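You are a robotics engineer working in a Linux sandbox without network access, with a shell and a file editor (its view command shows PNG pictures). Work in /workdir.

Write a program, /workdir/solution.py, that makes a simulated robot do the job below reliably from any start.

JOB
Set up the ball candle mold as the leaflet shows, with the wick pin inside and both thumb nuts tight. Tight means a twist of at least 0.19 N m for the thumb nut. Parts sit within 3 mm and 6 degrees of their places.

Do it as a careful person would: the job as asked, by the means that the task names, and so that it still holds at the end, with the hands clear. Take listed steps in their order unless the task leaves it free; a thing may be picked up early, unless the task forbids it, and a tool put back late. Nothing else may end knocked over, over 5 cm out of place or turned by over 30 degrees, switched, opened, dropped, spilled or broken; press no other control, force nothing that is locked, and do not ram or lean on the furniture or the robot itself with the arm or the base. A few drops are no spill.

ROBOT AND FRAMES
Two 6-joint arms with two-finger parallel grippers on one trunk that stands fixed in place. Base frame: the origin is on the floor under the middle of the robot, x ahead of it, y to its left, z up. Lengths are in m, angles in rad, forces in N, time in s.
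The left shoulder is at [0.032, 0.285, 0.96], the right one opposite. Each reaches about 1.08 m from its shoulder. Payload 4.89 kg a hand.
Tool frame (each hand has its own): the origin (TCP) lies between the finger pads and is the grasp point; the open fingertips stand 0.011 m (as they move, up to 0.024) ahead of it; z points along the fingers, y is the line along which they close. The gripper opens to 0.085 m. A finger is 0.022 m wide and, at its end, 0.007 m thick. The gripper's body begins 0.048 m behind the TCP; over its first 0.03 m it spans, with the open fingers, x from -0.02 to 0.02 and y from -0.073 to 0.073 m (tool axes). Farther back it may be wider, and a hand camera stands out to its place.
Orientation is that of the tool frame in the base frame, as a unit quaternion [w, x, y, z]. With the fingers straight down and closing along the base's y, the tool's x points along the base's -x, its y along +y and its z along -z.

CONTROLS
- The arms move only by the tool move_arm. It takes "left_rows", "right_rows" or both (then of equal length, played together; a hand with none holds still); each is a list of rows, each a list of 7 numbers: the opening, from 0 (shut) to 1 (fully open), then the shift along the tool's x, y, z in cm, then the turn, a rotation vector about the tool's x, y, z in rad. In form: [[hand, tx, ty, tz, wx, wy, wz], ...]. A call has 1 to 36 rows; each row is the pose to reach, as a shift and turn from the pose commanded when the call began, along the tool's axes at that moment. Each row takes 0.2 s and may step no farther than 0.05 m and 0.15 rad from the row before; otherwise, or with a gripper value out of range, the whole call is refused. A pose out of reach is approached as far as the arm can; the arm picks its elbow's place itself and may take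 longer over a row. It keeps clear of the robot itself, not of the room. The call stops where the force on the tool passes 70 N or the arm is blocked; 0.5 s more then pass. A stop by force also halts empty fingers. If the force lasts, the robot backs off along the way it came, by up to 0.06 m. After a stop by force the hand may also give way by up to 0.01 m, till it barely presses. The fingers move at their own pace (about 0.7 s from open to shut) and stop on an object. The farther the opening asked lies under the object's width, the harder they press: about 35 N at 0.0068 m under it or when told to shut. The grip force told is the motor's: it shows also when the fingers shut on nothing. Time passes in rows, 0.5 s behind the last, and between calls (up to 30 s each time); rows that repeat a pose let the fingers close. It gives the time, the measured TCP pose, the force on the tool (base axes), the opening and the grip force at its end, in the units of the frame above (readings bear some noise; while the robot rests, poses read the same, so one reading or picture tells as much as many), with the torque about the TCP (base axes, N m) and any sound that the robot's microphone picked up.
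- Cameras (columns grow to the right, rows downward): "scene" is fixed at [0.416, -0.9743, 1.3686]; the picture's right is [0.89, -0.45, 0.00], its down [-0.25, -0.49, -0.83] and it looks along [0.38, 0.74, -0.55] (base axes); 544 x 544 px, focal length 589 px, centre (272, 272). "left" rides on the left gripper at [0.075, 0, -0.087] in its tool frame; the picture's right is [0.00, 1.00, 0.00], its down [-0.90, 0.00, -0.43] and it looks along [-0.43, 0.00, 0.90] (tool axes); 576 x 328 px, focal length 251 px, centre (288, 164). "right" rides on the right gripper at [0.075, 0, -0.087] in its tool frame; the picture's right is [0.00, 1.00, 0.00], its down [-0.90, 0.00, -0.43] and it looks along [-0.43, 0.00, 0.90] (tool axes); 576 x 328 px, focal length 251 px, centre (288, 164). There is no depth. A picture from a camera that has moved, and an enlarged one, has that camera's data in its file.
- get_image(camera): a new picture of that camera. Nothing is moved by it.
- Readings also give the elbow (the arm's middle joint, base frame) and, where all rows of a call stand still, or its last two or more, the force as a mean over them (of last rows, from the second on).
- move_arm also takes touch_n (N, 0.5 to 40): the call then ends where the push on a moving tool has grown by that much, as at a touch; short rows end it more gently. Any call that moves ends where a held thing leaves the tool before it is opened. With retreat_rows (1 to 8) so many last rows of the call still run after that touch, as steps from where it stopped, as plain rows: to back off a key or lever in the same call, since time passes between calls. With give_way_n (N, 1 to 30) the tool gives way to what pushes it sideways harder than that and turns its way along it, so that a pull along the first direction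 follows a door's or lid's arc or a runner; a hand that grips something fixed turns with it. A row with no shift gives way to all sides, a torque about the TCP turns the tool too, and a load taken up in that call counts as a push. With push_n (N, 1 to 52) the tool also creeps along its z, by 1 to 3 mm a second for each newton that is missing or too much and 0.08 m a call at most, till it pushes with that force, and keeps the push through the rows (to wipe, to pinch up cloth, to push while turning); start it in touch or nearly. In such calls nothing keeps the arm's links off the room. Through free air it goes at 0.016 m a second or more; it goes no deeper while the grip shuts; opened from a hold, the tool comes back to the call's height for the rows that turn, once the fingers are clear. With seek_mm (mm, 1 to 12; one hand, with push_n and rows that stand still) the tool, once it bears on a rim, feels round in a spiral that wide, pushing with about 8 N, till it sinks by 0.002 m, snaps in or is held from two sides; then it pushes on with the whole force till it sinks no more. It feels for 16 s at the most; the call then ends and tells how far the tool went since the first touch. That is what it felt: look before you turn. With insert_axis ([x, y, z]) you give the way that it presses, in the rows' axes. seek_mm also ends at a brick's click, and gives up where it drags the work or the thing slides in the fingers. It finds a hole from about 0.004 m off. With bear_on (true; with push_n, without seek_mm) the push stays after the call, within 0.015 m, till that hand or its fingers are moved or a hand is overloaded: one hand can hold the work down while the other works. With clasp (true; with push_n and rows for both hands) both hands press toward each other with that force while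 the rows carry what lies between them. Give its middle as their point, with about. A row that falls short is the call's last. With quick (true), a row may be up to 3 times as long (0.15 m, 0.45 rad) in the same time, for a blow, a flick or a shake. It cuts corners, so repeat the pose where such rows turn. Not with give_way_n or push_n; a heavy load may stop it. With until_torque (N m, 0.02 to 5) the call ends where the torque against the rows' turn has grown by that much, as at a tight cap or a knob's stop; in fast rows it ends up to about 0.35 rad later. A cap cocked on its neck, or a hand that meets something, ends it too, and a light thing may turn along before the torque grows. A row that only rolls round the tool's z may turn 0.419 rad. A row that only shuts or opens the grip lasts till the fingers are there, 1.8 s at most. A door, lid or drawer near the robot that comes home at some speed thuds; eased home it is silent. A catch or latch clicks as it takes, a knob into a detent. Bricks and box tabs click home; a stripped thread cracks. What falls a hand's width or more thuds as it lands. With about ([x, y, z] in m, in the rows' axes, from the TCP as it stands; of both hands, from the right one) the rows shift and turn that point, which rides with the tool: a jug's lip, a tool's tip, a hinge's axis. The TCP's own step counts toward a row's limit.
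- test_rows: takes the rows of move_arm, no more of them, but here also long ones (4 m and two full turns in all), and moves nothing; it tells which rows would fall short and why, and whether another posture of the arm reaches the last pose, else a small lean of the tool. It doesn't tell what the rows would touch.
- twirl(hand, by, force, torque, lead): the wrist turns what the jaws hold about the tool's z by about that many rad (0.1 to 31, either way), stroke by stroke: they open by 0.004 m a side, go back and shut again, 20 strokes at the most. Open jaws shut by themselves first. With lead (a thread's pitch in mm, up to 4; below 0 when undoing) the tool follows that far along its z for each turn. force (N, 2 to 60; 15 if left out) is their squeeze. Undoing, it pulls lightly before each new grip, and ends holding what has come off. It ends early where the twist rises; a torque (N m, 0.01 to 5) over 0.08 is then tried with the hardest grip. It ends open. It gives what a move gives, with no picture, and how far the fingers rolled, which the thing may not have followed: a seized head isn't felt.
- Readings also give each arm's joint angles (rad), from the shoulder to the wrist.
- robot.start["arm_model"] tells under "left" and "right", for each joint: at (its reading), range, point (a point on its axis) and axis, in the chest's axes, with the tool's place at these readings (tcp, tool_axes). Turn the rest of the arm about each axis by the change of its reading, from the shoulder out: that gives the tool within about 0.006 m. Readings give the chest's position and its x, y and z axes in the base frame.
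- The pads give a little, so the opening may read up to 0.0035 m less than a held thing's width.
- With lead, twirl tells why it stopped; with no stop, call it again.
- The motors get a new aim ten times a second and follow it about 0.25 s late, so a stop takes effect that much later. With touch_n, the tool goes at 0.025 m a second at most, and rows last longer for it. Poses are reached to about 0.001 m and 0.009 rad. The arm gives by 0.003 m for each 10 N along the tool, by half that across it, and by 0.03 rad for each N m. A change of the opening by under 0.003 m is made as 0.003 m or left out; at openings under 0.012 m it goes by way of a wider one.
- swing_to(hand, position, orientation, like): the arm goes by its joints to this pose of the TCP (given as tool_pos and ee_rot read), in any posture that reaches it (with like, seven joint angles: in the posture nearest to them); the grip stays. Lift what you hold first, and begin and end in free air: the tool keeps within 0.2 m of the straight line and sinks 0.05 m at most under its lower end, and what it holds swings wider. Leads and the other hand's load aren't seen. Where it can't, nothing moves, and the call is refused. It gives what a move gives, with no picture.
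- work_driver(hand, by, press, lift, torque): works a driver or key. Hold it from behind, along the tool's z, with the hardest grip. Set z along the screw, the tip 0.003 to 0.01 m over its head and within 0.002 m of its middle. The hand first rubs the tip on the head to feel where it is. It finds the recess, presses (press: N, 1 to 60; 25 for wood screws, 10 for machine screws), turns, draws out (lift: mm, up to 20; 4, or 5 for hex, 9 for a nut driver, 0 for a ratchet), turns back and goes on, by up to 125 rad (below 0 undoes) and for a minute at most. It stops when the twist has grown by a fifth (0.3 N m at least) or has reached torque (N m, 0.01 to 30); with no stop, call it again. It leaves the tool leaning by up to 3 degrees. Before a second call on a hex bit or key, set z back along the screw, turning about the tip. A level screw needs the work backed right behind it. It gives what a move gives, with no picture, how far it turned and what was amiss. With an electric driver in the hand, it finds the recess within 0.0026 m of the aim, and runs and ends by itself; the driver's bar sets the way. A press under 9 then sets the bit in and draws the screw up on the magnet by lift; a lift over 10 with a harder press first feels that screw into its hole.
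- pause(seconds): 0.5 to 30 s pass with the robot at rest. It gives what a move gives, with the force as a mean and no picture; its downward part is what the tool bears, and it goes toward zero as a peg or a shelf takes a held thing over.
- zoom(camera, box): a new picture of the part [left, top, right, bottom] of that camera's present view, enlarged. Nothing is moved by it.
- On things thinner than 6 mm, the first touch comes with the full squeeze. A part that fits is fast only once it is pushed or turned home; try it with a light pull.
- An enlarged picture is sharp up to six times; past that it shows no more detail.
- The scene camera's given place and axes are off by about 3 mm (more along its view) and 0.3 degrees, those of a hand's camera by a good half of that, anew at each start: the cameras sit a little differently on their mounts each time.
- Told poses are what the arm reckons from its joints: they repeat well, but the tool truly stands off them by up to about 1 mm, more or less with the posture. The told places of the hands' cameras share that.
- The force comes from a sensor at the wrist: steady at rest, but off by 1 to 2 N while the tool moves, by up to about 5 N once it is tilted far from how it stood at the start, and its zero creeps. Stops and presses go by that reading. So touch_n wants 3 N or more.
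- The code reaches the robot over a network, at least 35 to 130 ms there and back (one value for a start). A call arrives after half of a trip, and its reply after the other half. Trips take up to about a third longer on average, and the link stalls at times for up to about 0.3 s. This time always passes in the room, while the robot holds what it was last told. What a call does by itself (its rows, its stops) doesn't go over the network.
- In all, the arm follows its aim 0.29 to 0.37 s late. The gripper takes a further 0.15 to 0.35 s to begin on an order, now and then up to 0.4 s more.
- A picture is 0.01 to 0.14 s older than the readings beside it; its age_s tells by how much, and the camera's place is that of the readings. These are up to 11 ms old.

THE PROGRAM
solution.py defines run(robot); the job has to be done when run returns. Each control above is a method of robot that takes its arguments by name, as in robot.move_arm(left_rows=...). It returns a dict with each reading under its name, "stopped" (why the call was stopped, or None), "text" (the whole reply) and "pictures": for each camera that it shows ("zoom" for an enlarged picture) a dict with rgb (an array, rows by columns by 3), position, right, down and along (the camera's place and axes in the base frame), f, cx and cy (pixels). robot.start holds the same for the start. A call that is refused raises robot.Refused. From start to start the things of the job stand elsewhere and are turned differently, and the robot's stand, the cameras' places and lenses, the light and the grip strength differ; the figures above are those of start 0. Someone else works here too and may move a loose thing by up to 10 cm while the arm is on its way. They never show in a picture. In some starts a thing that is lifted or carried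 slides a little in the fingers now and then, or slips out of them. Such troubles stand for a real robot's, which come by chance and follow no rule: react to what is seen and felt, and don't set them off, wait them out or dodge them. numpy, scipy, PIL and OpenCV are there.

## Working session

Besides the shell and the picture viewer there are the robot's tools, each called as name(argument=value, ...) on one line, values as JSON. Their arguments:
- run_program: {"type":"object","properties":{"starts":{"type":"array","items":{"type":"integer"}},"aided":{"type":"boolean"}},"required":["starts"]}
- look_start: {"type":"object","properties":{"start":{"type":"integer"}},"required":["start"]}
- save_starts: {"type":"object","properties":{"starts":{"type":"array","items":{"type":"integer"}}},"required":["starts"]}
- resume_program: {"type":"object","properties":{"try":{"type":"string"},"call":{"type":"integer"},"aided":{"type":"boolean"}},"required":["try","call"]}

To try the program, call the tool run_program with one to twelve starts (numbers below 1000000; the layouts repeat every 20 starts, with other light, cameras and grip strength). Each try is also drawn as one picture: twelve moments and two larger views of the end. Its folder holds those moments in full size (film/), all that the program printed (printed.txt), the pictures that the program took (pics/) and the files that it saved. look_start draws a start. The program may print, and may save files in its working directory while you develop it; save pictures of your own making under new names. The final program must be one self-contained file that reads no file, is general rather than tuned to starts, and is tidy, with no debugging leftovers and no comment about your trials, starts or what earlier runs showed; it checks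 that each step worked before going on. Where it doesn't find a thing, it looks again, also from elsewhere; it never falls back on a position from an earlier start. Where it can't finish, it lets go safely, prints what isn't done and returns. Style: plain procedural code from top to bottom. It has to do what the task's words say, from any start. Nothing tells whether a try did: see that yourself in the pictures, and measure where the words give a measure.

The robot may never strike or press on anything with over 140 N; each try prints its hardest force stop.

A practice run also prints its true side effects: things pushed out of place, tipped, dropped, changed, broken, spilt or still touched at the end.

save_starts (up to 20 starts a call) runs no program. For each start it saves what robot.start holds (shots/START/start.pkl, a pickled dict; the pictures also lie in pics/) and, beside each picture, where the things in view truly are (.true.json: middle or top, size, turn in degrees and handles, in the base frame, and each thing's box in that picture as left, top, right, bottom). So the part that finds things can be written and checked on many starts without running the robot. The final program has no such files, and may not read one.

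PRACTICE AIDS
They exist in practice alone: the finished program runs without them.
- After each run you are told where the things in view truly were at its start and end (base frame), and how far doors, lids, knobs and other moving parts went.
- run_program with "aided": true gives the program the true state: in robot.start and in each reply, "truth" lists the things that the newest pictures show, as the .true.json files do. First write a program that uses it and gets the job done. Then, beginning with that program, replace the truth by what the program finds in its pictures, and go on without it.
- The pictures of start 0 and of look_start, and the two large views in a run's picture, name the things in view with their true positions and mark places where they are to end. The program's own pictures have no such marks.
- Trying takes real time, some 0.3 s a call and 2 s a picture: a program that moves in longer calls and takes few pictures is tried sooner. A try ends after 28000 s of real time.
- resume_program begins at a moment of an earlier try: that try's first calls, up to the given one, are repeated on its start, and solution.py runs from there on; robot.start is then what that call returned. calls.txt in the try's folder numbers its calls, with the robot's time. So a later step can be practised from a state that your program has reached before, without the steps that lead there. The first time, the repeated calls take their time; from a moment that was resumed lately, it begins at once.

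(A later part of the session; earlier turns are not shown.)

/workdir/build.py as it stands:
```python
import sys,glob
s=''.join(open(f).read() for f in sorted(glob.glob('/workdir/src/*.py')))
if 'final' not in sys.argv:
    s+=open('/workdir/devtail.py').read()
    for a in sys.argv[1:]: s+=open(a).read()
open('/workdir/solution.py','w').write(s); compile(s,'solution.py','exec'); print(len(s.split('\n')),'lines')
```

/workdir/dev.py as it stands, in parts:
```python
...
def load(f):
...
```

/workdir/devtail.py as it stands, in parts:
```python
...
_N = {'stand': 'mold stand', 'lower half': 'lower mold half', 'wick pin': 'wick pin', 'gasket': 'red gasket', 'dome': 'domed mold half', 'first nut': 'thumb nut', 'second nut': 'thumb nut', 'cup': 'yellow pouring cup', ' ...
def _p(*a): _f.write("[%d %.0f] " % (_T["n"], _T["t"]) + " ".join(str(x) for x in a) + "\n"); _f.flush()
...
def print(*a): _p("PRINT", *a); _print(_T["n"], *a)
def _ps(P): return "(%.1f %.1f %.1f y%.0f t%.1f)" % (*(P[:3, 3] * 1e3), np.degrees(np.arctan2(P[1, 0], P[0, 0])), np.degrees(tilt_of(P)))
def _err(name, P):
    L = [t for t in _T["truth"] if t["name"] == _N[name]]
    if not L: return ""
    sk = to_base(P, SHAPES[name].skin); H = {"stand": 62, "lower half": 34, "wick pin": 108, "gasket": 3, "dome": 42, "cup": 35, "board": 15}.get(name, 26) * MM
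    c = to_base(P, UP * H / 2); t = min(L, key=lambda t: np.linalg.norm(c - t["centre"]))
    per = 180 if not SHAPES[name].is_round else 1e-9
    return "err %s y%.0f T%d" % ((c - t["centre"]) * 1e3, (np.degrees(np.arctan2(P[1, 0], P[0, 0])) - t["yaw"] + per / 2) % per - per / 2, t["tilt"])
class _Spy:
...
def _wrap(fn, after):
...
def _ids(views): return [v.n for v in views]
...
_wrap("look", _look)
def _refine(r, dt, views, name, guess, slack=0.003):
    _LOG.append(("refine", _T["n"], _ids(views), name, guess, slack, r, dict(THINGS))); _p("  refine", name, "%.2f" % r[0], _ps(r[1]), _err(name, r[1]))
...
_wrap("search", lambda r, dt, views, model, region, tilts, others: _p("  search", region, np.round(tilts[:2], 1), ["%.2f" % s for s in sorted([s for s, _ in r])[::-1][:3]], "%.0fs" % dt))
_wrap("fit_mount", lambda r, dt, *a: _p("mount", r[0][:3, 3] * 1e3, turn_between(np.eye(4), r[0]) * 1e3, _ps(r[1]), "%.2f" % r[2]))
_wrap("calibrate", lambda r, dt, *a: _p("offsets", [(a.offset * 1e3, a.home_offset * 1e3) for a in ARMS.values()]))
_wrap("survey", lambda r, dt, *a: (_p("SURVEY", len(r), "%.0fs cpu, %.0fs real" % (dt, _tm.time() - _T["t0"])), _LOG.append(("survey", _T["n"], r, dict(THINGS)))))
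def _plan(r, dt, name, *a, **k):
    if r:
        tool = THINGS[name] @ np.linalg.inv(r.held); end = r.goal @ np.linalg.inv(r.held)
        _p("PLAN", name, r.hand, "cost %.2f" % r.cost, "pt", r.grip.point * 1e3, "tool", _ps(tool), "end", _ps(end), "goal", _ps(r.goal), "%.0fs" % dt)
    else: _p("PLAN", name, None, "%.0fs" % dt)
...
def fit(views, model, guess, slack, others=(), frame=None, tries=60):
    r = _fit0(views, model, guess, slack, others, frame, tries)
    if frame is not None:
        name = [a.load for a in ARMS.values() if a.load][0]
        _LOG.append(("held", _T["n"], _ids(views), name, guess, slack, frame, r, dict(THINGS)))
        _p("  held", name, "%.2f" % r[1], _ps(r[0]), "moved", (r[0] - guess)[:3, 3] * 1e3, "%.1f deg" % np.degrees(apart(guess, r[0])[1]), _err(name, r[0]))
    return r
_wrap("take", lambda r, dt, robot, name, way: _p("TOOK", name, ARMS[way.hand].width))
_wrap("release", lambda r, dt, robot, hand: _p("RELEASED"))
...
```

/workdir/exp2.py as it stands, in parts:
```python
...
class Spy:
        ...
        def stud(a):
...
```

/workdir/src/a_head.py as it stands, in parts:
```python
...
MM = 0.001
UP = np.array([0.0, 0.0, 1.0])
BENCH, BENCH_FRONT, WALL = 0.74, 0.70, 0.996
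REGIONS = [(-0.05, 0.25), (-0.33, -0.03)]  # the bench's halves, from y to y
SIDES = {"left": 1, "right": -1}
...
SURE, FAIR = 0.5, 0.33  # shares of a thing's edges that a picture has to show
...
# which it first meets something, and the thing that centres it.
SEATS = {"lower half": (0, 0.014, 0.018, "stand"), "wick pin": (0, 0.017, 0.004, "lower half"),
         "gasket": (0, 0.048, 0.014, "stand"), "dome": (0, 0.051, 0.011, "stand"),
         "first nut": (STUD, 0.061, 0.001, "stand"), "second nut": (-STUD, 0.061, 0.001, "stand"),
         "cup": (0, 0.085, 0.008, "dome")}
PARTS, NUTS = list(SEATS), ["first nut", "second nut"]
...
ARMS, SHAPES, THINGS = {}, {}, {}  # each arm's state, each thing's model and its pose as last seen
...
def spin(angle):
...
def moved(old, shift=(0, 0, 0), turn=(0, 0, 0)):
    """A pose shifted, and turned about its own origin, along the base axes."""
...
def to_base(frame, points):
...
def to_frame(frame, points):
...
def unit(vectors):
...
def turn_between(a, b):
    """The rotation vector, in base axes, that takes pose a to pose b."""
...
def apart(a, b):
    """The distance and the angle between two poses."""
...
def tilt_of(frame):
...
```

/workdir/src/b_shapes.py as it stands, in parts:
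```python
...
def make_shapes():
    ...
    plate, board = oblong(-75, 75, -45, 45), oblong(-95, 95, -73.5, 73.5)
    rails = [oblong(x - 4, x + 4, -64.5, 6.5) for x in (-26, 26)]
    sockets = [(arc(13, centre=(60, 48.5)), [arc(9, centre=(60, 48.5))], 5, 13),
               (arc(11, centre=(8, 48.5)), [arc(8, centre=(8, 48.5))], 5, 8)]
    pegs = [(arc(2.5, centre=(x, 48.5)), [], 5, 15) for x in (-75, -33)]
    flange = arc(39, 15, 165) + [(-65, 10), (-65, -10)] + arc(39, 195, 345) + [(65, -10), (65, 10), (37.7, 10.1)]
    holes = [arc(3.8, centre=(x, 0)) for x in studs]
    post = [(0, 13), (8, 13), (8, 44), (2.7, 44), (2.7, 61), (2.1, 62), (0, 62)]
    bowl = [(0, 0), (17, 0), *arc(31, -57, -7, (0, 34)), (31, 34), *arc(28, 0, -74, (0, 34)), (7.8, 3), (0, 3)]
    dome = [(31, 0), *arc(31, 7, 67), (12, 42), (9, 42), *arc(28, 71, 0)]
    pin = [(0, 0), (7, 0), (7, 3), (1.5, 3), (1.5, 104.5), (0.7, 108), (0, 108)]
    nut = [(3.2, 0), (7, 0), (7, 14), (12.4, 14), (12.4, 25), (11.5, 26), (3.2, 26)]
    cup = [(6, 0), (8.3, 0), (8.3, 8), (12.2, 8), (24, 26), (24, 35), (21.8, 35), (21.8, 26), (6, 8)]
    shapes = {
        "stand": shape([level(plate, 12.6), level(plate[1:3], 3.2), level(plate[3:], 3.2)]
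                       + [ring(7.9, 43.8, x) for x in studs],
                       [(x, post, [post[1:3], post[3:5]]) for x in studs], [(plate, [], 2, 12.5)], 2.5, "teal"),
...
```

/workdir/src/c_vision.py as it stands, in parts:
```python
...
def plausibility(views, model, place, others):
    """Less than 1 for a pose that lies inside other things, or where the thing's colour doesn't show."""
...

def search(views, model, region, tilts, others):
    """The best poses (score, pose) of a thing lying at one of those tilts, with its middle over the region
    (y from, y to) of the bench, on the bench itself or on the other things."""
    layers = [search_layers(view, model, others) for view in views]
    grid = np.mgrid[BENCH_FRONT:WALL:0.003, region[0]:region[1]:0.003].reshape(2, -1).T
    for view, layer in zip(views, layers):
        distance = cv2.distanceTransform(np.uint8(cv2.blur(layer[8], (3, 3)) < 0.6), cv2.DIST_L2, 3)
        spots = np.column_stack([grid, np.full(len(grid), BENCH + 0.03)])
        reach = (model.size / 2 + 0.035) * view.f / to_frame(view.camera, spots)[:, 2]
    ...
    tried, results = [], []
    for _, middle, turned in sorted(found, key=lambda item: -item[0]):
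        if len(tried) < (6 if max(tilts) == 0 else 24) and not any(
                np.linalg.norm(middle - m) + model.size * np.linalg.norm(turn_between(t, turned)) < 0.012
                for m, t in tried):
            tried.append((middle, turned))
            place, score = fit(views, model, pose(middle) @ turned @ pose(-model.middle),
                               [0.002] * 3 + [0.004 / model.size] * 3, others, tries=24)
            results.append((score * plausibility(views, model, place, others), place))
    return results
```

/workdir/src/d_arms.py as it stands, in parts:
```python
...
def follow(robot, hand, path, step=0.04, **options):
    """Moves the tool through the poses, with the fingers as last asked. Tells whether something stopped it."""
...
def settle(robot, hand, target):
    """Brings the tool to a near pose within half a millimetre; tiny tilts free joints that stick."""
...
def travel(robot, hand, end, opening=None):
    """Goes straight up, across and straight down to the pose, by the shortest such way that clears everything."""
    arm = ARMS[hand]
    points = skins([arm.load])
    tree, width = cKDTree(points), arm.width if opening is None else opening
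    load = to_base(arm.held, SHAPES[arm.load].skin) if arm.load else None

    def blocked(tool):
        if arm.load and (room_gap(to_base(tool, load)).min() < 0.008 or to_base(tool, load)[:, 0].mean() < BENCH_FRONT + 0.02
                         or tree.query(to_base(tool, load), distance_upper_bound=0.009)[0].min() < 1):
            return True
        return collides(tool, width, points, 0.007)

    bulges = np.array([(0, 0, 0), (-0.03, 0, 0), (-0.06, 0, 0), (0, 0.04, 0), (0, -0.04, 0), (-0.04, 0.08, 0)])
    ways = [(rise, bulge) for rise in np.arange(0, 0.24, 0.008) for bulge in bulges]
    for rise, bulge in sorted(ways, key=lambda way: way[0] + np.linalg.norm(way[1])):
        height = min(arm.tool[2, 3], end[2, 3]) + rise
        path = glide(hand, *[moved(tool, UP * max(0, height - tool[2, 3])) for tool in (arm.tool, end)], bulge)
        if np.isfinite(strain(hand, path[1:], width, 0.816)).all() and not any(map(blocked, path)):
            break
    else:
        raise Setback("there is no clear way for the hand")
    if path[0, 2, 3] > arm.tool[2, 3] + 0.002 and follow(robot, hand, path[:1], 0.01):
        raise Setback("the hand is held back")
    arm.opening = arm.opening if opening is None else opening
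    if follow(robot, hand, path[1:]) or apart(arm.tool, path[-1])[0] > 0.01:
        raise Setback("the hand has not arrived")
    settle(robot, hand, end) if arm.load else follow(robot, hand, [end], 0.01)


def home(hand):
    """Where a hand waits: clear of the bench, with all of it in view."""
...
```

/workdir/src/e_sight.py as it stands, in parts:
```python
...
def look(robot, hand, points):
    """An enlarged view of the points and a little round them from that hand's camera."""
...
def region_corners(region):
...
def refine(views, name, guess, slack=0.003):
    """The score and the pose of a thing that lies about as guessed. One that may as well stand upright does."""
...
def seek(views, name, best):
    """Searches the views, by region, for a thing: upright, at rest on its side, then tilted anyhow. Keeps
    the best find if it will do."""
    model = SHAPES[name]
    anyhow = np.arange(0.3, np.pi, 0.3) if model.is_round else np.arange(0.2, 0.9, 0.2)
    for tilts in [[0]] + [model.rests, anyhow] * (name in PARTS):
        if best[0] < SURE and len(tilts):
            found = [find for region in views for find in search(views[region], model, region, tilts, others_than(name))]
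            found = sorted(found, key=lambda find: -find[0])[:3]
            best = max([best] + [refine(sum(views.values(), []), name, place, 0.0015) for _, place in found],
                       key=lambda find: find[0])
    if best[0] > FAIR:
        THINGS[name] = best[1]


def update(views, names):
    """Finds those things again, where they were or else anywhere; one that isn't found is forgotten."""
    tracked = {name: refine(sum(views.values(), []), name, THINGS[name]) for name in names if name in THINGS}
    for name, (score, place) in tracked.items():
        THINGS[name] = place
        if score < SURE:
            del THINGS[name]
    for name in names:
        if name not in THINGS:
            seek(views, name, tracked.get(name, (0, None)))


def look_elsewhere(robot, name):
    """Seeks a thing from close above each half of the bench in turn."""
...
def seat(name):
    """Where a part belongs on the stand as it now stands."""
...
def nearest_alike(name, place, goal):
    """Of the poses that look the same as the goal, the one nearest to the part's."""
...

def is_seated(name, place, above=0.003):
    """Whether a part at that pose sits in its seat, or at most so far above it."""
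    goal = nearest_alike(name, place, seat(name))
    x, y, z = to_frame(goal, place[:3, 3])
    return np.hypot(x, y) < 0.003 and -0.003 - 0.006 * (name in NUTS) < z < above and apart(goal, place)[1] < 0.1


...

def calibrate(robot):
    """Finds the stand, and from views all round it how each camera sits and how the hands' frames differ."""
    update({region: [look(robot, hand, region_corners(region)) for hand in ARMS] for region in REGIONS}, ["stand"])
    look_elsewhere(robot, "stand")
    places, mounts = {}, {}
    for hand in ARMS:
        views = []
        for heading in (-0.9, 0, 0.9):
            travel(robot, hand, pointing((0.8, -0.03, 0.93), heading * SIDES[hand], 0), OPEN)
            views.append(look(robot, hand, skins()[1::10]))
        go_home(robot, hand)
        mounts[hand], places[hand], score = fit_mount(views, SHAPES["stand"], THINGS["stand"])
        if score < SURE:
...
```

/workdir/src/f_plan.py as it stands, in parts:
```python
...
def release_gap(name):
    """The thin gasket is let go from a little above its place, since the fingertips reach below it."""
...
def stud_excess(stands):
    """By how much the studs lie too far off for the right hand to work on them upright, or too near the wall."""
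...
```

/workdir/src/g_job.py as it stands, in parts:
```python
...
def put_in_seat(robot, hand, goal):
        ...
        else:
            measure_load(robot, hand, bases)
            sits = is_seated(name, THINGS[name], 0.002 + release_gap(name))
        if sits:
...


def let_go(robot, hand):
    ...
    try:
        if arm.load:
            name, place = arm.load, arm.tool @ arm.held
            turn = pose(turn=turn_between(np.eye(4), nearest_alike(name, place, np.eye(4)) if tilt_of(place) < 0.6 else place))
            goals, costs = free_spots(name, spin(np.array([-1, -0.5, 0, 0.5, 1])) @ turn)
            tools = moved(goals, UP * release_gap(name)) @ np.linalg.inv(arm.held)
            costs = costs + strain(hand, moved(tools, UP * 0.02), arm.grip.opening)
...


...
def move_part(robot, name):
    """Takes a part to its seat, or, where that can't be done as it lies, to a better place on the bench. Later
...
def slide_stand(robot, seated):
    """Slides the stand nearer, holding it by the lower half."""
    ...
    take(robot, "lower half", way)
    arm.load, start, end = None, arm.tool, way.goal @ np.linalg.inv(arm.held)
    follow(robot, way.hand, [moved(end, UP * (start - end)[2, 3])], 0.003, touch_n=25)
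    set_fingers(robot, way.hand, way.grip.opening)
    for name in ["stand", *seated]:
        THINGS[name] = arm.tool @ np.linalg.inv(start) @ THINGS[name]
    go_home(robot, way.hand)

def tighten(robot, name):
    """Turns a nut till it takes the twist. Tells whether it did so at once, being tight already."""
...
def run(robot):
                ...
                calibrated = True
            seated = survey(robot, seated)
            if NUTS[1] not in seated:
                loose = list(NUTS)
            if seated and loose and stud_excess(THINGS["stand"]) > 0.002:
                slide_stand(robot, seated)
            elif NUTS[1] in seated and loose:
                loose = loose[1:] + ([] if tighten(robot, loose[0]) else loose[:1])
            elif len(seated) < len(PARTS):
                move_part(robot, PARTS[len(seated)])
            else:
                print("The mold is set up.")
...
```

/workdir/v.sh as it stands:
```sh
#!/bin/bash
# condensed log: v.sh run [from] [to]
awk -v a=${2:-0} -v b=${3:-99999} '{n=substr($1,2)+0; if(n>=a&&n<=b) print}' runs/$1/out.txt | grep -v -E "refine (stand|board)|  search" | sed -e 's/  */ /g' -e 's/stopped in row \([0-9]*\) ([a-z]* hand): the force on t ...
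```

View /workdir/start0/pics/000_scene.png

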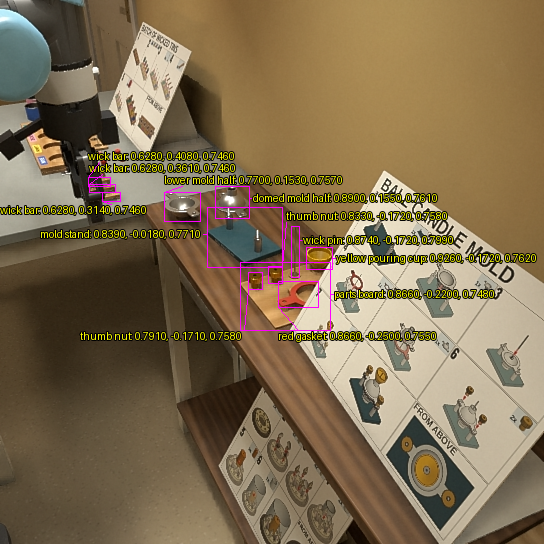

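```bash
cd /workdir && ./v.sh 013_start2 148 330 | grep -v -E "refine (first|second|cup|dome)" | head -90; python - <<'E'
import pickle,numpy as np
L=pickle.load(open('/workdir/runs/013_start2/log2.pkl','rb'))
for e in L:
    if e[0]=='call' and e[1] in (78,79,80,99,100,101):
        r=e[4]; h='left' if 'left_rows' in e[3] else 'right'
        print(e[1],h,len(e[3][h+'_rows']),e[3][h+'_rows'][-1],r[h+'_tool_pos'],r[h+'_contact_force'],r[h+'_moment'])
E
```

```text
[153 227] move_arm right F [-0.2, 0.0, 0.3] M [0.03, -0.04, 0.01] w 0.0032 touch 12
[155 227] refine lower half 0.63 (837.9 -17.9 754.6 y-93 t0.0) err [-0.1 1.1 0.6] y-1 T0
[155 227] held wick pin 0.52 (838.2 -19.1 758.8 y-2 t1.4) moved [ 0.4 -0.8 0.6] 1.3 deg err [-0.6 1. 0.8] y0 T1
[156 229] RELEASED
[163 236] refine lower half 0.54 (837.7 -17.7 755.0 y-93 t0.0) err [-0.3 1.3 1. ] y-1 T0
[163 236] refine wick pin 0.52 (837.4 -18.4 760.8 y-2 t0.0) err [-0.6 0.6 3.8] y0 T0
[163 236] refine gasket 0.67 (875.9 -233.8 754.9 y-0 t0.0) err [-1.1 1.2 1.4] y-0 T0
[163 236] SURVEY 1 2s cpu, 210s real
[163 236] PLAN wick pin right cost 0.05 pt [ 0. 0. 65.] tool (835.6 -18.3 839.8 y178 t172.6) end (835.9 -18.1 836.0 y-167 t172.6) goal (837.7 -17.7 757.0 y13 t0.0) 0s
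[168 246] refine wick pin 0.63 (837.4 -18.6 759.1 y-2 t0.0) err [-0.6 0.4 2.1] y-0 T0
[173 253] refine wick pin 0.64 (837.0 -18.2 759.1 y-2 t0.0) err [-1. 0.8 2.1] y-0 T0
[174 255] TOOK wick pin 0.0032
[180 259] refine lower half 0.64 (837.8 -17.9 754.6 y-92 t0.0) err [-0.2 1.1 0.6] y-0 T0
[180 259] held wick pin 0.51 (838.2 -16.6 770.4 y13 t0.9) moved [ 0.2 1.4 -0.6] 0.8 deg err [-0.2 0.8 1.4] y0 T0
[183 265] move_arm right F [0.4, 0.1, 0.5] M [0.0, 0.06, 0.01] w 0.0032 touch 12
[185 265] refine lower half 0.65 (837.9 -17.9 754.6 y-93 t0.0) err [-0.1 1.1 0.6] y-1 T0
[185 265] held wick pin 0.54 (837.3 -17.2 759.1 y13 t0.2) moved [-0.4 0.2 0.7] 0.2 deg err [-0.7 0.7 1.1] y-0 T1
[188 267] refine lower half 0.61 (837.9 -17.9 754.7 y-93 t0.0) err [-0.1 1.1 0.7] y-1 T0
[188 267] held wick pin 0.47 (837.4 -17.5 771.6 y13 t0.6) moved [-0. -0.2 -0.5] 0.5 deg err [-0.1 0.1 1.6] y-0 T1
[188 267] held wick pin 0.51 (837.6 -17.7 771.5 y13 t1.4) moved [ 0.2 -0.4 -0.6] 1.6 deg err [-1.2 1.3 1.5] y-0 T1
[188 267] held wick pin 0.51 (837.6 -17.8 771.5 y13 t1.5) moved [ 0.2 -0.4 -0.7] 1.7 deg err [-1.2 1.3 1.5] y0 T1
[191 272] move_arm right F [-0.2, 0.2, 0.5] M [0.02, -0.02, 0.01] w 0.0032 touch 12
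[193 272] refine lower half 0.62 (837.9 -17.8 754.7 y-93 t0.0) err [-0.1 1.2 0.7] y-1 T0
[193 272] held wick pin 0.50 (837.2 -16.9 759.0 y13 t0.5) moved [0.3 0. 0.5] 0.5 deg err [-0.3 0.8 1. ] y0 T1
[193 272] held wick pin 0.52 (837.0 -17.0 760.9 y13 t0.3) moved [ 0.1 -0.1 2.4] 0.3 deg err [-0.3 0.9 2.9] y0 T1
[193 272] held wick pin 0.53 (837.0 -17.1 760.8 y13 t0.9) moved [ 0.2 -0.1 2.3] 1.1 deg err [-0.7 1.3 2.8] y-0 T1
[196 274] refine lower half 0.62 (837.9 -17.8 754.8 y-93 t0.0) err [-0.1 1.2 0.8] y-1 T0
[196 274] held wick pin 0.51 (837.3 -16.7 771.4 y13 t0.4) moved [-0.4 0.1 -0. ] 0.2 deg err [-0. 1.1 1.4] y0 T1
[199 279] move_arm right F [-0.1, 0.2, -0.3] M [-0.01, -0.02, 0.01] w 0.0032 touch 9
[201 279] refine lower half 0.62 (837.9 -17.9 754.6 y-93 t0.0) err [-0.1 1.1 0.6] y-1 T0
[201 279] held wick pin 0.49 (838.8 -19.2 762.6 y13 t0.7) moved [ 0.4 -0.2 -0.1] 0.3 deg err [-0.6 0.2 1.6] y-0 T1
[201 279] held wick pin 0.51 (838.7 -19.1 762.8 y12 t0.3) moved [ 0.3 -0.1 0.1] 0.7 deg err [-0.1 -0.3 1.7] y-0 T1
[201 279] held wick pin 0.51 (838.6 -19.0 762.9 y12 t0.5) moved [ 0.2 -0.1 0.3] 1.0 deg err [-0. -0.3 1.9] y-0 T1
[204 281] refine lower half 0.63 (838.0 -18.0 754.5 y-93 t0.0) err [-0. 1. 0.5] y-1 T0
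[204 281] held wick pin 0.54 (839.0 -19.6 770.4 y13 t0.8) moved [ 0.3 -0.1 -0.6] 0.3 deg err [-0.3 1.2 0.4] y-0 T1
[211 291] move_arm right F [0.2, 0.0, 0.1] M [0.02, 0.0, 0.03] w 0.0032 touch 13
[213 291] refine lower half 0.64 (838.1 -17.8 754.6 y-93 t0.0) err [-0.9 1.2 0.6] y-1 T0
[213 291] held wick pin 0.56 (838.1 -16.9 759.1 y12 t1.1) moved [-0.7 0.6 0.7] 1.0 deg err [-0.2 0.3 1.1] y-0 T0
[216 293] refine lower half 0.62 (838.1 -17.7 754.7 y-93 t0.0) err [-0.9 1.3 0.7] y-1 T0
[216 293] held wick pin 0.49 (837.5 -16.8 772.1 y12 t1.4) moved [-0.2 0.2 0.3] 0.3 deg err [-0.5 0.3 2.1] y-0 T0
[216 293] held wick pin 0.58 (838.1 -17.4 771.6 y13 t1.3) moved [ 0.3 -0.3 -0.2] 2.5 deg err [-1.7 1.6 1.6] y0 T0
[220 299] move_arm right F [0.1, 0.2, 0.3] M [-0.02, 0.03, 0.01] w 0.0032 touch 12
[222 299] refine lower half 0.62 (838.2 -17.9 754.6 y-92 t0.0) err [-0.8 1.1 0.6] y-0 T0
[222 299] held wick pin 0.53 (837.5 -18.4 758.9 y12 t0.3) moved [ 0.2 -0.6 0.1] 0.3 deg err [-1.4 1.8 0.9] y-0 T1
[223 301] RELEASED
[230 308] refine lower half 0.54 (838.1 -17.7 754.9 y-93 t0.0) err [-0.9 1.3 0.9] y-1 T0
[230 308] refine wick pin 0.54 (837.4 -18.0 760.9 y12 t0.0) err [-0.6 1. 2.9] y0 T0
[230 308] refine gasket 0.68 (876.1 -234.1 754.7 y-0 t0.0) err [-0.9 0.9 1.2] y-0 T0
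[230 308] SURVEY 1 2s cpu, 280s real
[230 308] PLAN wick pin right cost 0.05 pt [ 0. 0. 65.] tool (835.6 -17.9 840.0 y177 t172.6) end (836.3 -18.1 836.0 y-168 t172.6) goal (838.1 -17.7 757.0 y27 t0.0) 0s
[235 318] refine wick pin 0.61 (837.4 -18.1 759.8 y12 t0.0) err [-0.6 0.9 1.8] y-0 T0
[242 327] refine wick pin 0.61 (837.1 -17.9 759.0 y12 t0.0) err [-0.9 1.1 1. ] y-0 T0
[243 329] TOOK wick pin 0.0032
[250 335] refine lower half 0.63 (838.2 -17.8 754.6 y-92 t0.0) err [-0.8 1.2 0.6] y-0 T0
[250 335] held wick pin 0.51 (838.2 -16.8 770.9 y27 t0.9) moved [ 0.2 1.4 -0.3] 0.8 deg err [-0.4 0.5 0.9] y0 T0
[256 343] move_arm right F [0.3, 0.2, 0.2] M [0.01, 0.02, 0.01] w 0.0032 touch 12
[258 343] refine lower half 0.65 (838.3 -18.3 754.6 y-92 t0.0) err [-0.7 0.7 0.6] y-0 T0
[258 343] held wick pin 0.56 (838.9 -19.0 759.2 y27 t0.4) moved [-0.3 -0.4 0.6] 0.5 deg err [0.1 0.3 1.2] y-0 T1
[261 345] refine lower half 0.64 (838.5 -18.4 754.4 y-93 t0.0) err [-0.5 0.6 0.4] y-1 T0
[261 345] held wick pin 0.56 (838.9 -18.8 770.5 y27 t0.5) moved [ 0.4 0. -0.8] 0.4 deg err [-0.2 0.6 1.5] y-0 T1
[265 351] move_arm right F [0.2, -0.1, 0.6] M [0.02, 0.05, 0.01] w 0.0032 touch 12
[267 351] refine lower half 0.65 (838.4 -18.3 754.6 y-93 t0.0) err [-0.6 0.7 0.6] y-1 T0
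[267 351] held wick pin 0.49 (837.8 -17.3 758.8 y27 t0.3) moved [-0.1 0.5 0.4] 0.4 deg err [-0.1 0.4 0.8] y0 T1
[267 351] held wick pin 0.48 (837.6 -17.1 759.1 y27 t1.3) moved [-0.2 0.7 0.7] 1.4 deg err [ 0.3 -0.1 1.1] y0 T1
[267 351] held wick pin 0.47 (837.8 -17.3 758.8 y28 t0.2) moved [-0.1 0.5 0.4] 0.3 deg err [-0.4 0.7 0.8] y0 T1
[268 354] RELEASED
[275 361] refine lower half 0.54 (838.1 -17.9 755.2 y-93 t0.0) err [-0.9 1.1 1.2] y-1 T0
[275 361] refine wick pin 0.57 (837.8 -17.1 760.9 y27 t0.0) err [-1.2 0.9 2.9] y-0 T0
[275 361] refine gasket 0.68 (875.9 -233.7 755.0 y-0 t0.0) err [-1.1 1.3 1.5] y-0 T0
[275 361] SURVEY 1 2s cpu, 328s real
[275 361] PLAN wick pin right cost 0.06 pt [ 0. 0. 65.] tool (836.2 -17.9 839.9 y-153 t172.6) end (836.3 -18.3 836.0 y-167 t172.6) goal (838.1 -17.9 757.0 y13 t0.0) 0s
[280 371] refine wick pin 0.67 (838.2 -17.6 758.3 y27 t0.0) err [-0.8 0.4 0.3] y-0 T0
[287 380] refine wick pin 0.64 (838.0 -17.4 758.6 y27 t0.0) err [-1. 0.6 0.6] y0 T0
[288 381] TOOK wick pin 0.0032
[295 387] refine lower half 0.64 (838.2 -17.8 754.6 y-92 t0.0) err [-0.8 1.2 0.6] y-0 T0
[295 387] held wick pin 0.54 (837.7 -17.3 771.3 y12 t0.5) moved [-0.4 0.7 0.1] 0.6 deg err [0.2 0.5 1.2] y0 T0
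[297 391] move_arm right F [-0.2, 0.2, 0.1] M [0.0, 0.01, 0.01] w 0.0032 touch 12
[299 391] refine lower half 0.60 (838.3 -17.7 754.7 y-93 t0.0) err [-0.7 1.3 0.7] y-1 T0
[299 391] held wick pin 0.55 (838.5 -16.9 759.3 y12 t1.1) moved [-0.2 0.6 0.8] 0.9 deg err [0.1 0.1 1.3] y-0 T1
[302 393] refine lower half 0.59 (838.4 -17.8 754.5 y-93 t0.0) err [-0.6 1.2 0.5] y-1 T0
[302 393] held wick pin 0.49 (839.0 -17.3 770.9 y12 t0.7) moved [ 0.3 -0.4 -1. ] 0.5 deg err [-0.2 0.1 0.9] y-0 T1
[302 393] held wick pin 0.50 (839.0 -17.3 770.8 y12 t0.7) moved [ 0.3 -0.4 -1. ] 0.5 deg err [-0.1 0. 0.8] y-0 T1
[302 393] held wick pin 0.50 (839.0 -17.3 770.8 y12 t0.7) moved [ 0.3 -0.4 -1. ] 0.7 deg err [-0.1 0. 0.8] y0 T1
[309 402] move_arm right F [0.3, 0.4, 0.4] M [-0.03, 0.03, 0.0] w 0.0032 touch 13
[311 402] refine lower half 0.65 (838.2 -17.8 754.6 y-93 t0.0) err [-0.8 1.2 0.6] y-1 T0
[311 402] held wick pin 0.45 (837.1 -17.3 758.9 y12 t0.3) moved [-0.6 0.2 0.5] 0.3 deg err [0.4 0.7 0.9] y0 T1
[311 402] held wick pin 0.44 (837.2 -17.2 760.9 y12 t1.1) moved [-0.5 0.3 2.4] 1.3 deg err [0.9 0. 2.9] y-0 T1
[311 402] held wick pin 0.46 (837.2 -17.1 760.9 y12 t0.3) moved [-0.6 0.3 2.4] 0.4 deg err [-0. 1. 2.9] y0 T1
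[312 405] RELEASED
[319 412] refine lower half 0.54 (838.0 -17.4 755.0 y-93 t0.0) err [-1. 1.6 1. ] y-1 T0
78 right 1 [0.0, -0.0, -0.0, 0.0, 0.0, 0.0, 0.0] [0.8498, -0.0144, 0.7922] [-0.1, -0.5, 2.6] [0.1, -0.03, -0.01]
79 right 5 [0.0, 1.41131, -0.03305, -0.18707, -0.01237, 5e-05, -0.09329] [0.8383, -0.0216, 0.7916] [5.4, 5.6, -0.2] [-0.04, 0.03, -0.19]
80 right 1 [1.0, 0.0, -0.0, 0.0, 0.0, -0.0, -0.0] [0.8383, -0.0216, 0.7916] [0.6, 0.0, -0.1] [0.02, 0.07, 0.01]
99 left 1 [0.0, 0.0, 0.0, 0.0, 0.0, -0.0, 0.0] [0.842, -0.0187, 0.7917] [0.5, 0.1, 2.8] [-0.12, 0.1, 0.0]
100 left 4 [0.0, 0.87787, -0.32222, -0.11354, -0.00603, 0.00019, -0.04712] [0.8356, -0.0158, 0.7918] [7.8, -4.3, 1.4] [0.07, 0.06, 0.15]
101 left 1 [1.0, -0.0, 0.0, 0.0, 0.0, -0.0, 0.0] [0.8356, -0.0159, 0.7918] [0.4, 0.0, 0.2] [0.03, 0.08, 0.0]
```

```bash
cd /workdir && python - <<'E'
import pickle,numpy as np
L=pickle.load(open('/workdir/runs/013_start2/log2.pkl','rb'))
for e in L:
    if e[0]=='view' and e[1] in (163,230,275,319): print([(t['name'],t['centre'],t['size']) for t in e[7] if t['name'] in('wick pin','lower mold half')])
E
python - <<'E'
import re
def sub(f,a,b,n=1):
    s=open('/workdir/src/'+f).read(); assert s.count(a)>=1,(f,a); open('/workdir/src/'+f,'w').write(s.replace(a,b))
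sub('a_head.py','"wick pin": (0, 0.017, 0.004, "lower half")','"wick pin": (0, 0.018, 0.004, "lower half")')
sub('a_head.py','REGIONS = [(-0.05, 0.25), (-0.33, -0.03)]','REGIONS = [(-0.05, 0.25), (-0.31, -0.03)]')
sub('b_shapes.py','(7.8, 3), (0, 3)]','(7.8, 4), (0, 4)]')
sub('c_vision.py','''def search(views''','''def is_borne(model, place, others):
    """Whether the bench and the other things touch the thing on all sides of its centre of mass."""
    points = to_base(place, model.skin)
    touching = points[:, 2] < BENCH + 0.005
    for other, at in others:
        touching |= cKDTree(to_base(at, other.skin)).query(points, distance_upper_bound=0.006)[0] < 1
    reach = (points[touching] - points.mean(0)) @ spin(np.arange(8) * np.pi / 4)[:, :3, 0].T
    return reach.max(0, initial=-1).min() > -0.003


def search(views''')
sub('c_vision.py','''            results.append((score * plausibility(views, model, place, others), place))
    return results

''','''            results.append((score * plausibility(views, model, place, others) * is_borne(model, place, others), place))
    return results
''')
sub('d_arms.py','''    if path[0, 2, 3] > arm.tool[2, 3] + 0.002 and follow(robot, hand, path[:1], 0.01):
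        raise''','''    guard = {"touch_n": 10} if arm.load else {}
    if path[0, 2, 3] > arm.tool[2, 3] + 0.002 and follow(robot, hand, path[:1], 0.005 if guard else 0.01, **guard):
        raise''')
sub('d_arms.py','''    settle(robot, hand, end) if arm.load else follow(robot, hand, [end], 0.01)
''','''    if arm.load:
        settle(robot, hand, end)
    elif apart(path[-1], end)[0] > MM:
        follow(robot, hand, [end], 0.01)
''')
sub('e_sight.py','''            found = sorted(found, key=lambda find: -find[0])[:3]
            best = max([best] + [refine(sum(views.values(), []), name, place, 0.0015) for _, place in found],
''','''            found = sorted(found, key=lambda find: -find[0])[:3]
            best = max([best] + [refine(sum(views.values(), []), name, place, 0.0015) for score, place in found if score > 0.2],
''')
sub('e_sight.py','''    tracked = {name: refine(sum(views.values(), []), name, THINGS[name]) for name in names if name in THINGS}
    for name, (score, place) in tracked.items():
        THINGS[name] = place
        if score < SURE:
            del THINGS[name]
''','''    tracked = {}
    for name in [name for name in names if name in THINGS]:
        score, place = refine(sum(views.values(), []), name, THINGS[name])
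        tracked[name] = (score * (1.15 if apart(THINGS[name], place)[0] < 0.003 else 1), place)
    for name, (score, place) in tracked.items():
        THINGS[name] = place
        if score < SURE:
            del THINGS[name]
''')
s=open('/workdir/src/e_sight.py').read()
a=s.index('def is_seated'); b=s.index('def calibrate')
s=s[:a]+'''def is_seated(name, above):
    """Whether a part sits in its seat, or at most so far above it. A nut may have run down its stud."""
    if name not in THINGS or SEATS[name][3] not in THINGS:
        return False
    goal = nearest_alike(name, THINGS[name], seat(name))
    x, y, z = to_frame(goal, THINGS[name][:3, 3])
    return np.hypot(x, y) < 0.003 and -0.003 - 0.006 * (name in NUTS) < z < above and apart(goal, THINGS[name])[1] < 0.1


def is_covered(name, seated):
    """Whether a seated part is shut in by those that came after it, so that it can neither move nor be seen well."""
    cover = {"lower half": "gasket", "gasket": "dome"}.get(name)
    if cover in THINGS and apart(THINGS[cover], seat(cover))[0] < 0.02:
        return True
    return name in PARTS[:4] and seated[:4] == PARTS[:4]


def survey(robot, seated, tight):
    """Looks over the bench from home. Takes the parts that were last seen seated, and gives those that are."""
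    views = {region: [look(robot, hand, region_corners(region)) for hand in ARMS] for region in REGIONS}
    before, fast = THINGS["stand"], [name for name in seated if name in tight or is_covered(name, seated)]
    update(views, ["stand"])
    try:
        look_elsewhere(robot, "stand")
    finally:
        THINGS["stand"] = nearest_alike("stand", before, THINGS.get("stand", before))
    for name in seated:
        THINGS[name] = THINGS["stand"] @ np.linalg.inv(before) @ THINGS[name]
    update(views, ["board"] + [name for name in PARTS if name not in fast])
    return [name for name in PARTS if name in fast or is_seated(name, 0.006 if name == "wick pin" else 0.0035)]


'''+s[b:]
open('/workdir/src/e_sight.py','w').write(s)
sub('g_job.py','sits = is_seated(name, THINGS[name], 0.002 + release_gap(name))','sits = is_seated(name, min(0.004, 0.7 * SEATS[name][2]) + release_gap(name))')
sub('g_job.py','''    arm.load, start, end = None, arm.tool, way.goal @ np.linalg.inv(arm.held)
    follow(robot, way.hand, [moved(end, UP * (start - end)[2, 3])], 0.003, touch_n=25)
''','''    arm.load, start, end = None, arm.tool, way.goal @ np.linalg.inv(arm.held)
    shift, turn = (end - start)[:3, 3] * [1, 1, 0], turn_between(start, end) * UP
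    play = 0.003 * unit(shift), 0.02 * unit(turn)
    follow(robot, way.hand, [moved(start, shift + play[0], turn + play[1])], 0.003, touch_n=25)
''')
sub('g_job.py','''            seated = survey(robot, seated)
            if NUTS[1] not in seated:
                loose = list(NUTS)
            if seated and loose and stud_excess(THINGS["stand"]) > 0.002:
                slide_stand(robot, seated)
            elif NUTS[1] in seated and loose:
                loose = loose[1:] + ([] if tighten(robot, loose[0]) else loose[:1])
            elif len(seated) < len(PARTS):
                move_part(robot, PARTS[len(seated)])
''','''            seated = survey(robot, seated, [name for name in NUTS if name not in loose])
            missing = [name for name in PARTS if name not in seated]
            if "lower half" in seated and loose and stud_excess(THINGS["stand"]) > 0.002:
                slide_stand(robot, seated)
            elif loose and missing in ([], ["cup"]):
                loose = loose[1:] + ([] if tighten(robot, loose[0]) else loose[:1])
            elif missing:
                move_part(robot, missing[0])
''')
# dev log
s=open('/workdir/devtail.py').read()
a=s.index('def _refine'); b=s.index('_wrap("fit_mount"')
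s=s[:a]+'''_S = {"on": 0, "L": []}
def _refine(r, dt, views, name, guess, slack=0.003):
    _LOG.append(("refine", _T["n"], _ids(views), name, guess, slack, r, dict(THINGS)))
    if _S["on"]: _S["L"].append((name, r[0], r[1]))
    else: _p("  refine", name, "%.2f" % r[0], _ps(r[1]), _err(name, r[1]))
_wrap("refine", _refine)
_wrap("search", lambda r, dt, views, model, region, tilts, others: _p("  search", region, np.round(tilts[:2], 1), ["%.2f" % s for s in sorted([s for s, _ in r])[::-1][:3]], "%.0fs" % dt))
_update0 = update
def update(views, names):
    _S["on"], _S["L"] = 1, []
    try: _update0(views, names)
    finally: _S["on"] = 0
    out = []
    for name in names:
        if name not in THINGS: out.append("%s:LOST(%s)" % (name, " ".join("%.2f" % s for n, s, P in _S["L"] if n == name))); continue
        sc = [s for n, s, P in _S["L"] if n == name and P is THINGS[name]][0]; e = _errv(name, THINGS[name]); k = len([1 for n, s, P in _S["L"] if n == name])
        bad = e is not None and (np.linalg.norm(e[0][:2]) > 2.5e-3 or abs(e[0][2]) > 3e-3 or abs(e[1]) > 3 or abs(np.degrees(tilt_of(THINGS[name])) - e[2]) > 3)
        out.append("%s%d%s" % (name[0].upper() if name != "second nut" else "N", round(sc * 100), "*" * (k > 1)) + (" !%s %s" % (_ps(THINGS[name]), _err(name, THINGS[name])) if bad else " " + _ps(THINGS[name]) if tilt_of(THINGS[name]) > 0.1 else ""))
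    _T["upd"] = _T.get("upd", []) + out
'''+s[b:]
s=s.replace('''def _err(name, P):
    L = [t for t in _T["truth"] if t["name"] == _N[name]]
    if not L: return ""''','''def _err(name, P):
    e = _errv(name, P)
    return "" if e is None else "err %s y%.0f T%d" % (e[0] * 1e3, e[1], e[2])
def _errv(name, P):
    L = [t for t in _T["truth"] if t["name"] == _N[name]]
    if not L: return None''')
s=s.replace('''    return "err %s y%.0f T%d" % ((c - t["centre"]) * 1e3, (np.degrees(np.arctan2(P[1, 0], P[0, 0])) - t["yaw"] + per / 2) % per - per / 2, t["tilt"])''','''    return c - t["centre"], (np.degrees(np.arctan2(P[1, 0], P[0, 0])) - t["yaw"] + per / 2) % per - per / 2, t["tilt"]''')
s=s.replace('''_p("SURVEY", len(r), "%.0fs cpu, %.0fs real" % (dt, _tm.time() - _T["t0"]))''','''_p("SURVEY", "".join(n[0] if n != "second nut" else "n" for n in r), "%.0fs" % dt, *_T.pop("upd", []))''')
a=s.index('        _p("  held", name'); b=s.index('_wrap("take"')
s=s[:a]+'''        _T["held"] = _T.get("held", []) + [(r[1], r[0], guess)]
    return r
_ml0 = measure_load
def measure_load(robot, hand, bases):
    _S["on"], _S["L"], _T["held"], name = 1, [], [], ARMS[hand].load
    try: _ml0(robot, hand, bases)
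    finally:
        _S["on"] = 0; P = THINGS[name]; g = _T["held"][0][2] if _T["held"] else P
        _p("  held", "/".join("%.2f" % h[0] for h in _T["held"]), _ps(P), "mv", (P - g)[:3, 3] * 1e3, "%.0f" % np.degrees(apart(g, P)[1]), _err(name, P), *["%s%d %s" % (n[0].upper(), s * 100, _err(n, B)[4:-3]) for n, s, B in _S["L"]])
'''+s[b:]
s=s.replace('''_p("PLAN", name, r.hand, "cost %.2f" % r.cost, "pt", r.grip.point * 1e3, "tool", _ps(tool), "end", _ps(end), "goal", _ps(r.goal), "%.0fs" % dt)''','''_p("PLAN", name, r.hand, "%.2f" % r.cost, r.grip.point * 1e3, "tool", _ps(tool), "end", _ps(end), "%.0fs" % dt)''')
s=s.replace('''def _ps(P): return "(%.1f %.1f %.1f y%.0f t%.1f)"''','''def _ps(P): return "(%.0f %.0f %.1f y%.0f t%.0f)"''')
open('/workdir/devtail.py','w').write(s)
E
cat > v.sh <<'E'
#!/bin/bash
# condensed log: v.sh run [from] [to]
awk -v a=${2:-0} -v b=${3:-99999} '/^\[[0-9]+ /{n=substr($1,2)+0} {if(n>=a&&n<=b) print}' runs/$1/out.txt | grep -v -E "  search" | sed -e 's/  */ /g' -e 's/stopped in row \([0-9]*\) ([a-z]* hand): the force on the tool.*/touch \1/' | cut -c1-260
E
cat > s.sh <<'E'
#!/bin/bash
# very short log: s.sh run-prefix
for d in runs/$1*; do echo "== $d $(tail -1 $d/out.txt | cut -c1-90)"; grep -E "PRINT Setback|PRINT [a-z]|LOST|!\(|Traceback|Error|left the tool" $d/out.txt | sed -e 's/  */ /g' | cut -c1-${2:-200} | head -${3:-12}; done
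E
chmod +x s.sh; python build.py
```

```text
[('lower mold half', [0.838, -0.019, 0.771], [0.13, 0.078, 0.034]), ('wick pin', [0.838, -0.019, 0.811], [0.014, 0.014, 0.108])]
[('lower mold half', [0.839, -0.019, 0.771], [0.13, 0.078, 0.034]), ('wick pin', [0.838, -0.019, 0.812], [0.014, 0.014, 0.108])]
[('lower mold half', [0.839, -0.019, 0.771], [0.13, 0.078, 0.034]), ('wick pin', [0.839, -0.018, 0.812], [0.014, 0.014, 0.108])]
[('lower mold half', [0.839, -0.019, 0.771], [0.13, 0.078, 0.034]), ('wick pin', [0.838, -0.018, 0.812], [0.014, 0.014, 0.108])]
1316 lines
```

```bash
cd /workdir && sed -i 's/(0, 0.018, 0.004, "lower half")/(0, 0.0175, 0.004, "lower half")/' src/a_head.py && sed -i 's/(7.8, 4), (0, 4)\]/(7.8, 3.5), (0, 3.5)]/' src/b_shapes.py && python build.py
```

```text
1316 lines
```

run_program(starts=[2,0,7], aided=true)

```text
start 2: the program ran to its end; ended at 683 s after 348 calls; force stops 0; side effects: none; picture: runs/014_start2/film.png
truly, at the start (base frame, m): mold stand middle [0.852, -0.015, 0.771], turned -97.0 degrees; lower mold half middle [0.784, 0.157, 0.757], turned -86.0 degrees; wick pin middle [0.885, -0.157, 0.799], turned -90.0 degrees; red gasket middle [0.877, -0.235, 0.755], turned 0.0 degrees; domed mold half middle [0.911, 0.159, 0.761], turned -100.0 degrees; yellow pouring cup middle [0.937, -0.157, 0.762], turned -90.0 degrees; thumb nut middle [0.844, -0.157, 0.758], turned -90.0 degrees; thumb nut middle [0.802, -0.157, 0.758], turned -90.0 degrees; wick bar middle [0.628, 0.314, 0.746], turned 0.0 degrees; wick bar middle [0.628, 0.361, 0.746], turned 0.0 degrees; wick bar middle [0.628, 0.408, 0.746], turned 0.0 degrees; parts board middle [0.877, -0.206, 0.748], turned -90.0 degrees;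 wick bar middle [0.628, 0.455, 0.746], turned 0.0 degrees; leaflet middle [0.844, -0.516, 0.873], turned -89.0 degrees
truly, at the end (base frame, m): mold stand middle [0.841, -0.02, 0.771], turned -91.0 degrees; lower mold half middle [0.841, -0.02, 0.771], turned -92.0 degrees; wick pin middle [0.827, 0.008, 0.791], turned -139.0 degrees; red gasket middle [0.766, 0.115, 0.741], turned 60.0 degrees; domed mold half middle [0.765, 0.115, 0.764], turned -120.0 degrees; yellow pouring cup middle [0.937, -0.157, 0.762], turned -90.0 degrees; thumb nut middle [0.844, -0.157, 0.758], turned -90.0 degrees; thumb nut middle [0.802, -0.157, 0.758], turned -90.0 degrees; wick bar middle [0.628, 0.314, 0.746], turned 0.0 degrees; wick bar middle [0.628, 0.361, 0.746], turned 0.0 degrees; wick bar middle [0.628, 0.408, 0.746], turned 0.0 degrees; parts board middle [0.877, -0.206, 0.748], turned -90.0 degrees; wick bar middle [0.628, 0.455, 0.746], turned 0.0 degrees; leaflet middle [0.844, -0.516, 0.873], turned -89.0 degrees; red wick stopper middle [0.683, 0.525, 0.746], turned -90.0 degrees; red wick stopper middle [0.733, 0.525, 0.746], turned -90.0 degrees
223 Setback: the fingers have not got hold of the wick pin
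233 Setback: the wick pin is not where it was
248 Setback: the fingers have not got hold of the wick pin
264 Setback: the fingers have not got hold of the wick pin
274 Setback: the wick pin is not where it was
288 Setback: the fingers have not got hold of the wick pin
298 Setback: the wick pin is not where it was
306 Setback: the wick pin is not where it was
314 Setback: the wick pin is not where it was
328 Setback: the fingers have not got hold of the wick pin
345 Setback: the fingers have not got hold of the wick pin
348 Not done: placing the wick pin, placing the gasket, placing the dome, placing the first nut, placing the second nut, placing the cup, tightening the first nut, tightening the second nut
real 702s

start 0: the program ran to its end; ended at 345 s after 204 calls; force stops 0; side effects: none; picture: runs/014_start0/film.png
truly, at the start (base frame, m): mold stand middle [0.839, -0.018, 0.771], turned -83.0 degrees; lower mold half middle [0.77, 0.153, 0.757], turned -82.0 degrees; wick pin middle [0.874, -0.172, 0.799], turned -90.0 degrees; red gasket middle [0.866, -0.25, 0.755], turned 0.0 degrees; domed mold half middle [0.89, 0.155, 0.761], turned -91.0 degrees; yellow pouring cup middle [0.926, -0.172, 0.762], turned -90.0 degrees; thumb nut middle [0.833, -0.172, 0.758], turned -90.0 degrees; thumb nut middle [0.791, -0.171, 0.758], turned -90.0 degrees; wick bar middle [0.628, 0.314, 0.746], turned 0.0 degrees; wick bar middle [0.628, 0.361, 0.746], turned 0.0 degrees; wick bar middle [0.628, 0.408, 0.746], turned 0.0 degrees; wick bar middle [0.628, 0.455, 0.746], turned 0.0 degrees; parts board middle [0.866, -0.22, 0.748], turned -90.0 degrees
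truly, at the end (base frame, m): mold stand middle [0.839, -0.018, 0.771], turned -83.0 degrees; lower mold half middle [0.839, -0.017, 0.771], turned -83.0 degrees; wick pin middle [0.824, 0.012, 0.792], turned -26.0 degrees; red gasket middle [0.766, 0.115, 0.741], turned 75.0 degrees; domed mold half middle [0.766, 0.114, 0.764], turned -105.0 degrees; yellow pouring cup middle [0.926, -0.172, 0.762], turned -90.0 degrees; thumb nut middle [0.833, -0.172, 0.758], turned -90.0 degrees; thumb nut middle [0.791, -0.171, 0.758], turned -90.0 degrees; wick bar middle [0.628, 0.314, 0.746], turned 0.0 degrees; wick bar middle [0.628, 0.361, 0.746], turned 0.0 degrees; parts board middle [0.866, -0.22, 0.748], turned -90.0 degrees; wick bar middle [0.628, 0.408, 0.746], turned 0.0 degrees; wick bar middle [0.628, 0.455, 0.746], turned 0.0 degrees; leaflet middle [0.869, -0.527, 0.873], turned -94.0 degrees; red wick stopper middle [0.683, 0.525, 0.746], turned -90.0 degrees; red wick stopper middle [0.733, 0.525, 0.746], turned -90.0 degrees
184 Setback: there is no way to take the wick pin
188 Setback: there is no way to take the wick pin
192 Setback: there is no way to take the wick pin
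196 Setback: there is no way to take the wick pin
200 Setback: there is no way to take the wick pin
204 Setback: there is no way to take the wick pin
204 Not done: placing the wick pin, placing the gasket, placing the dome, placing the first nut, placing the second nut, placing the cup, tightening the first nut, tightening the second nut
real 393s

start 7: the program ran to its end; ended at 299 s after 153 calls; force stops 0; side effects: none; picture: runs/014_start7/film.png
truly, at the start (base frame, m): mold stand middle [0.89, -0.031, 0.771], turned -118.0 degrees; lower mold half middle [0.777, 0.163, 0.757], turned -93.0 degrees; wick pin middle [0.86, -0.165, 0.799], turned -90.0 degrees; red gasket middle [0.852, -0.243, 0.755], turned 0.0 degrees; domed mold half middle [0.909, 0.151, 0.761], turned -108.0 degrees; yellow pouring cup middle [0.912, -0.165, 0.762], turned -90.0 degrees; thumb nut middle [0.819, -0.165, 0.758], turned -90.0 degrees; thumb nut middle [0.777, -0.165, 0.758], turned -90.0 degrees; wick bar middle [0.628, 0.314, 0.746], turned 0.0 degrees; wick bar middle [0.628, 0.361, 0.746], turned 0.0 degrees; wick bar middle [0.628, 0.408, 0.746], turned 0.0 degrees; wick bar middle [0.628, 0.455, 0.746], turned 0.0 degrees; red wick stopper middle [0.683, 0.525, 0.746], turned -90.0 degrees; red wick stopper middle [0.733, 0.525, 0.746], turned -90.0 degrees; parts board middle [0.852, -0.213, 0.748], turned -90.0 degrees; leaflet middle [0.862, -0.519, 0.873], turned -92.0 degrees
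truly, at the end (base frame, m): mold stand middle [0.877, -0.014, 0.771], turned -115.0 degrees; lower mold half middle [0.876, -0.013, 0.771], turned -115.0 degrees; wick pin middle [0.86, -0.165, 0.799], turned -90.0 degrees; red gasket middle [0.852, -0.243, 0.755], turned 0.0 degrees; domed mold half middle [0.909, 0.151, 0.761], turned -108.0 degrees; yellow pouring cup middle [0.912, -0.165, 0.762], turned -90.0 degrees; thumb nut middle [0.819, -0.165, 0.758], turned -90.0 degrees; thumb nut middle [0.777, -0.165, 0.758], turned -90.0 degrees; wick bar middle [0.628, 0.314, 0.746], turned 0.0 degrees; wick bar middle [0.628, 0.361, 0.746], turned 0.0 degrees; parts board middle [0.852, -0.213, 0.748], turned -90.0 degrees; wick bar middle [0.628, 0.408, 0.746], turned 0.0 degrees; wick bar middle [0.628, 0.455, 0.746], turned 0.0 degrees; leaflet middle [0.862, -0.519, 0.873], turned -92.0 degrees; red wick stopper middle [0.683, 0.525, 0.746], turned -90.0 degrees; red wick stopper middle [0.733, 0.525, 0.746], turned -90.0 degrees
41 Setback: the lower half has slipped out of the fingers
63 Setback: the stand is nowhere to be seen
81 Setback: the stand is nowhere to be seen
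99 Setback: the stand is nowhere to be seen
117 Setback: the stand is nowhere to be seen
135 Setback: the stand is nowhere to be seen
153 Setback: the stand is nowhere to be seen
153 Not done: placing the lower half, placing the wick pin, placing the gasket, placing the dome, placing the first nut, placing the second nut, placing the cup, tightening the first nut, tightening the second nut
real 258s
```

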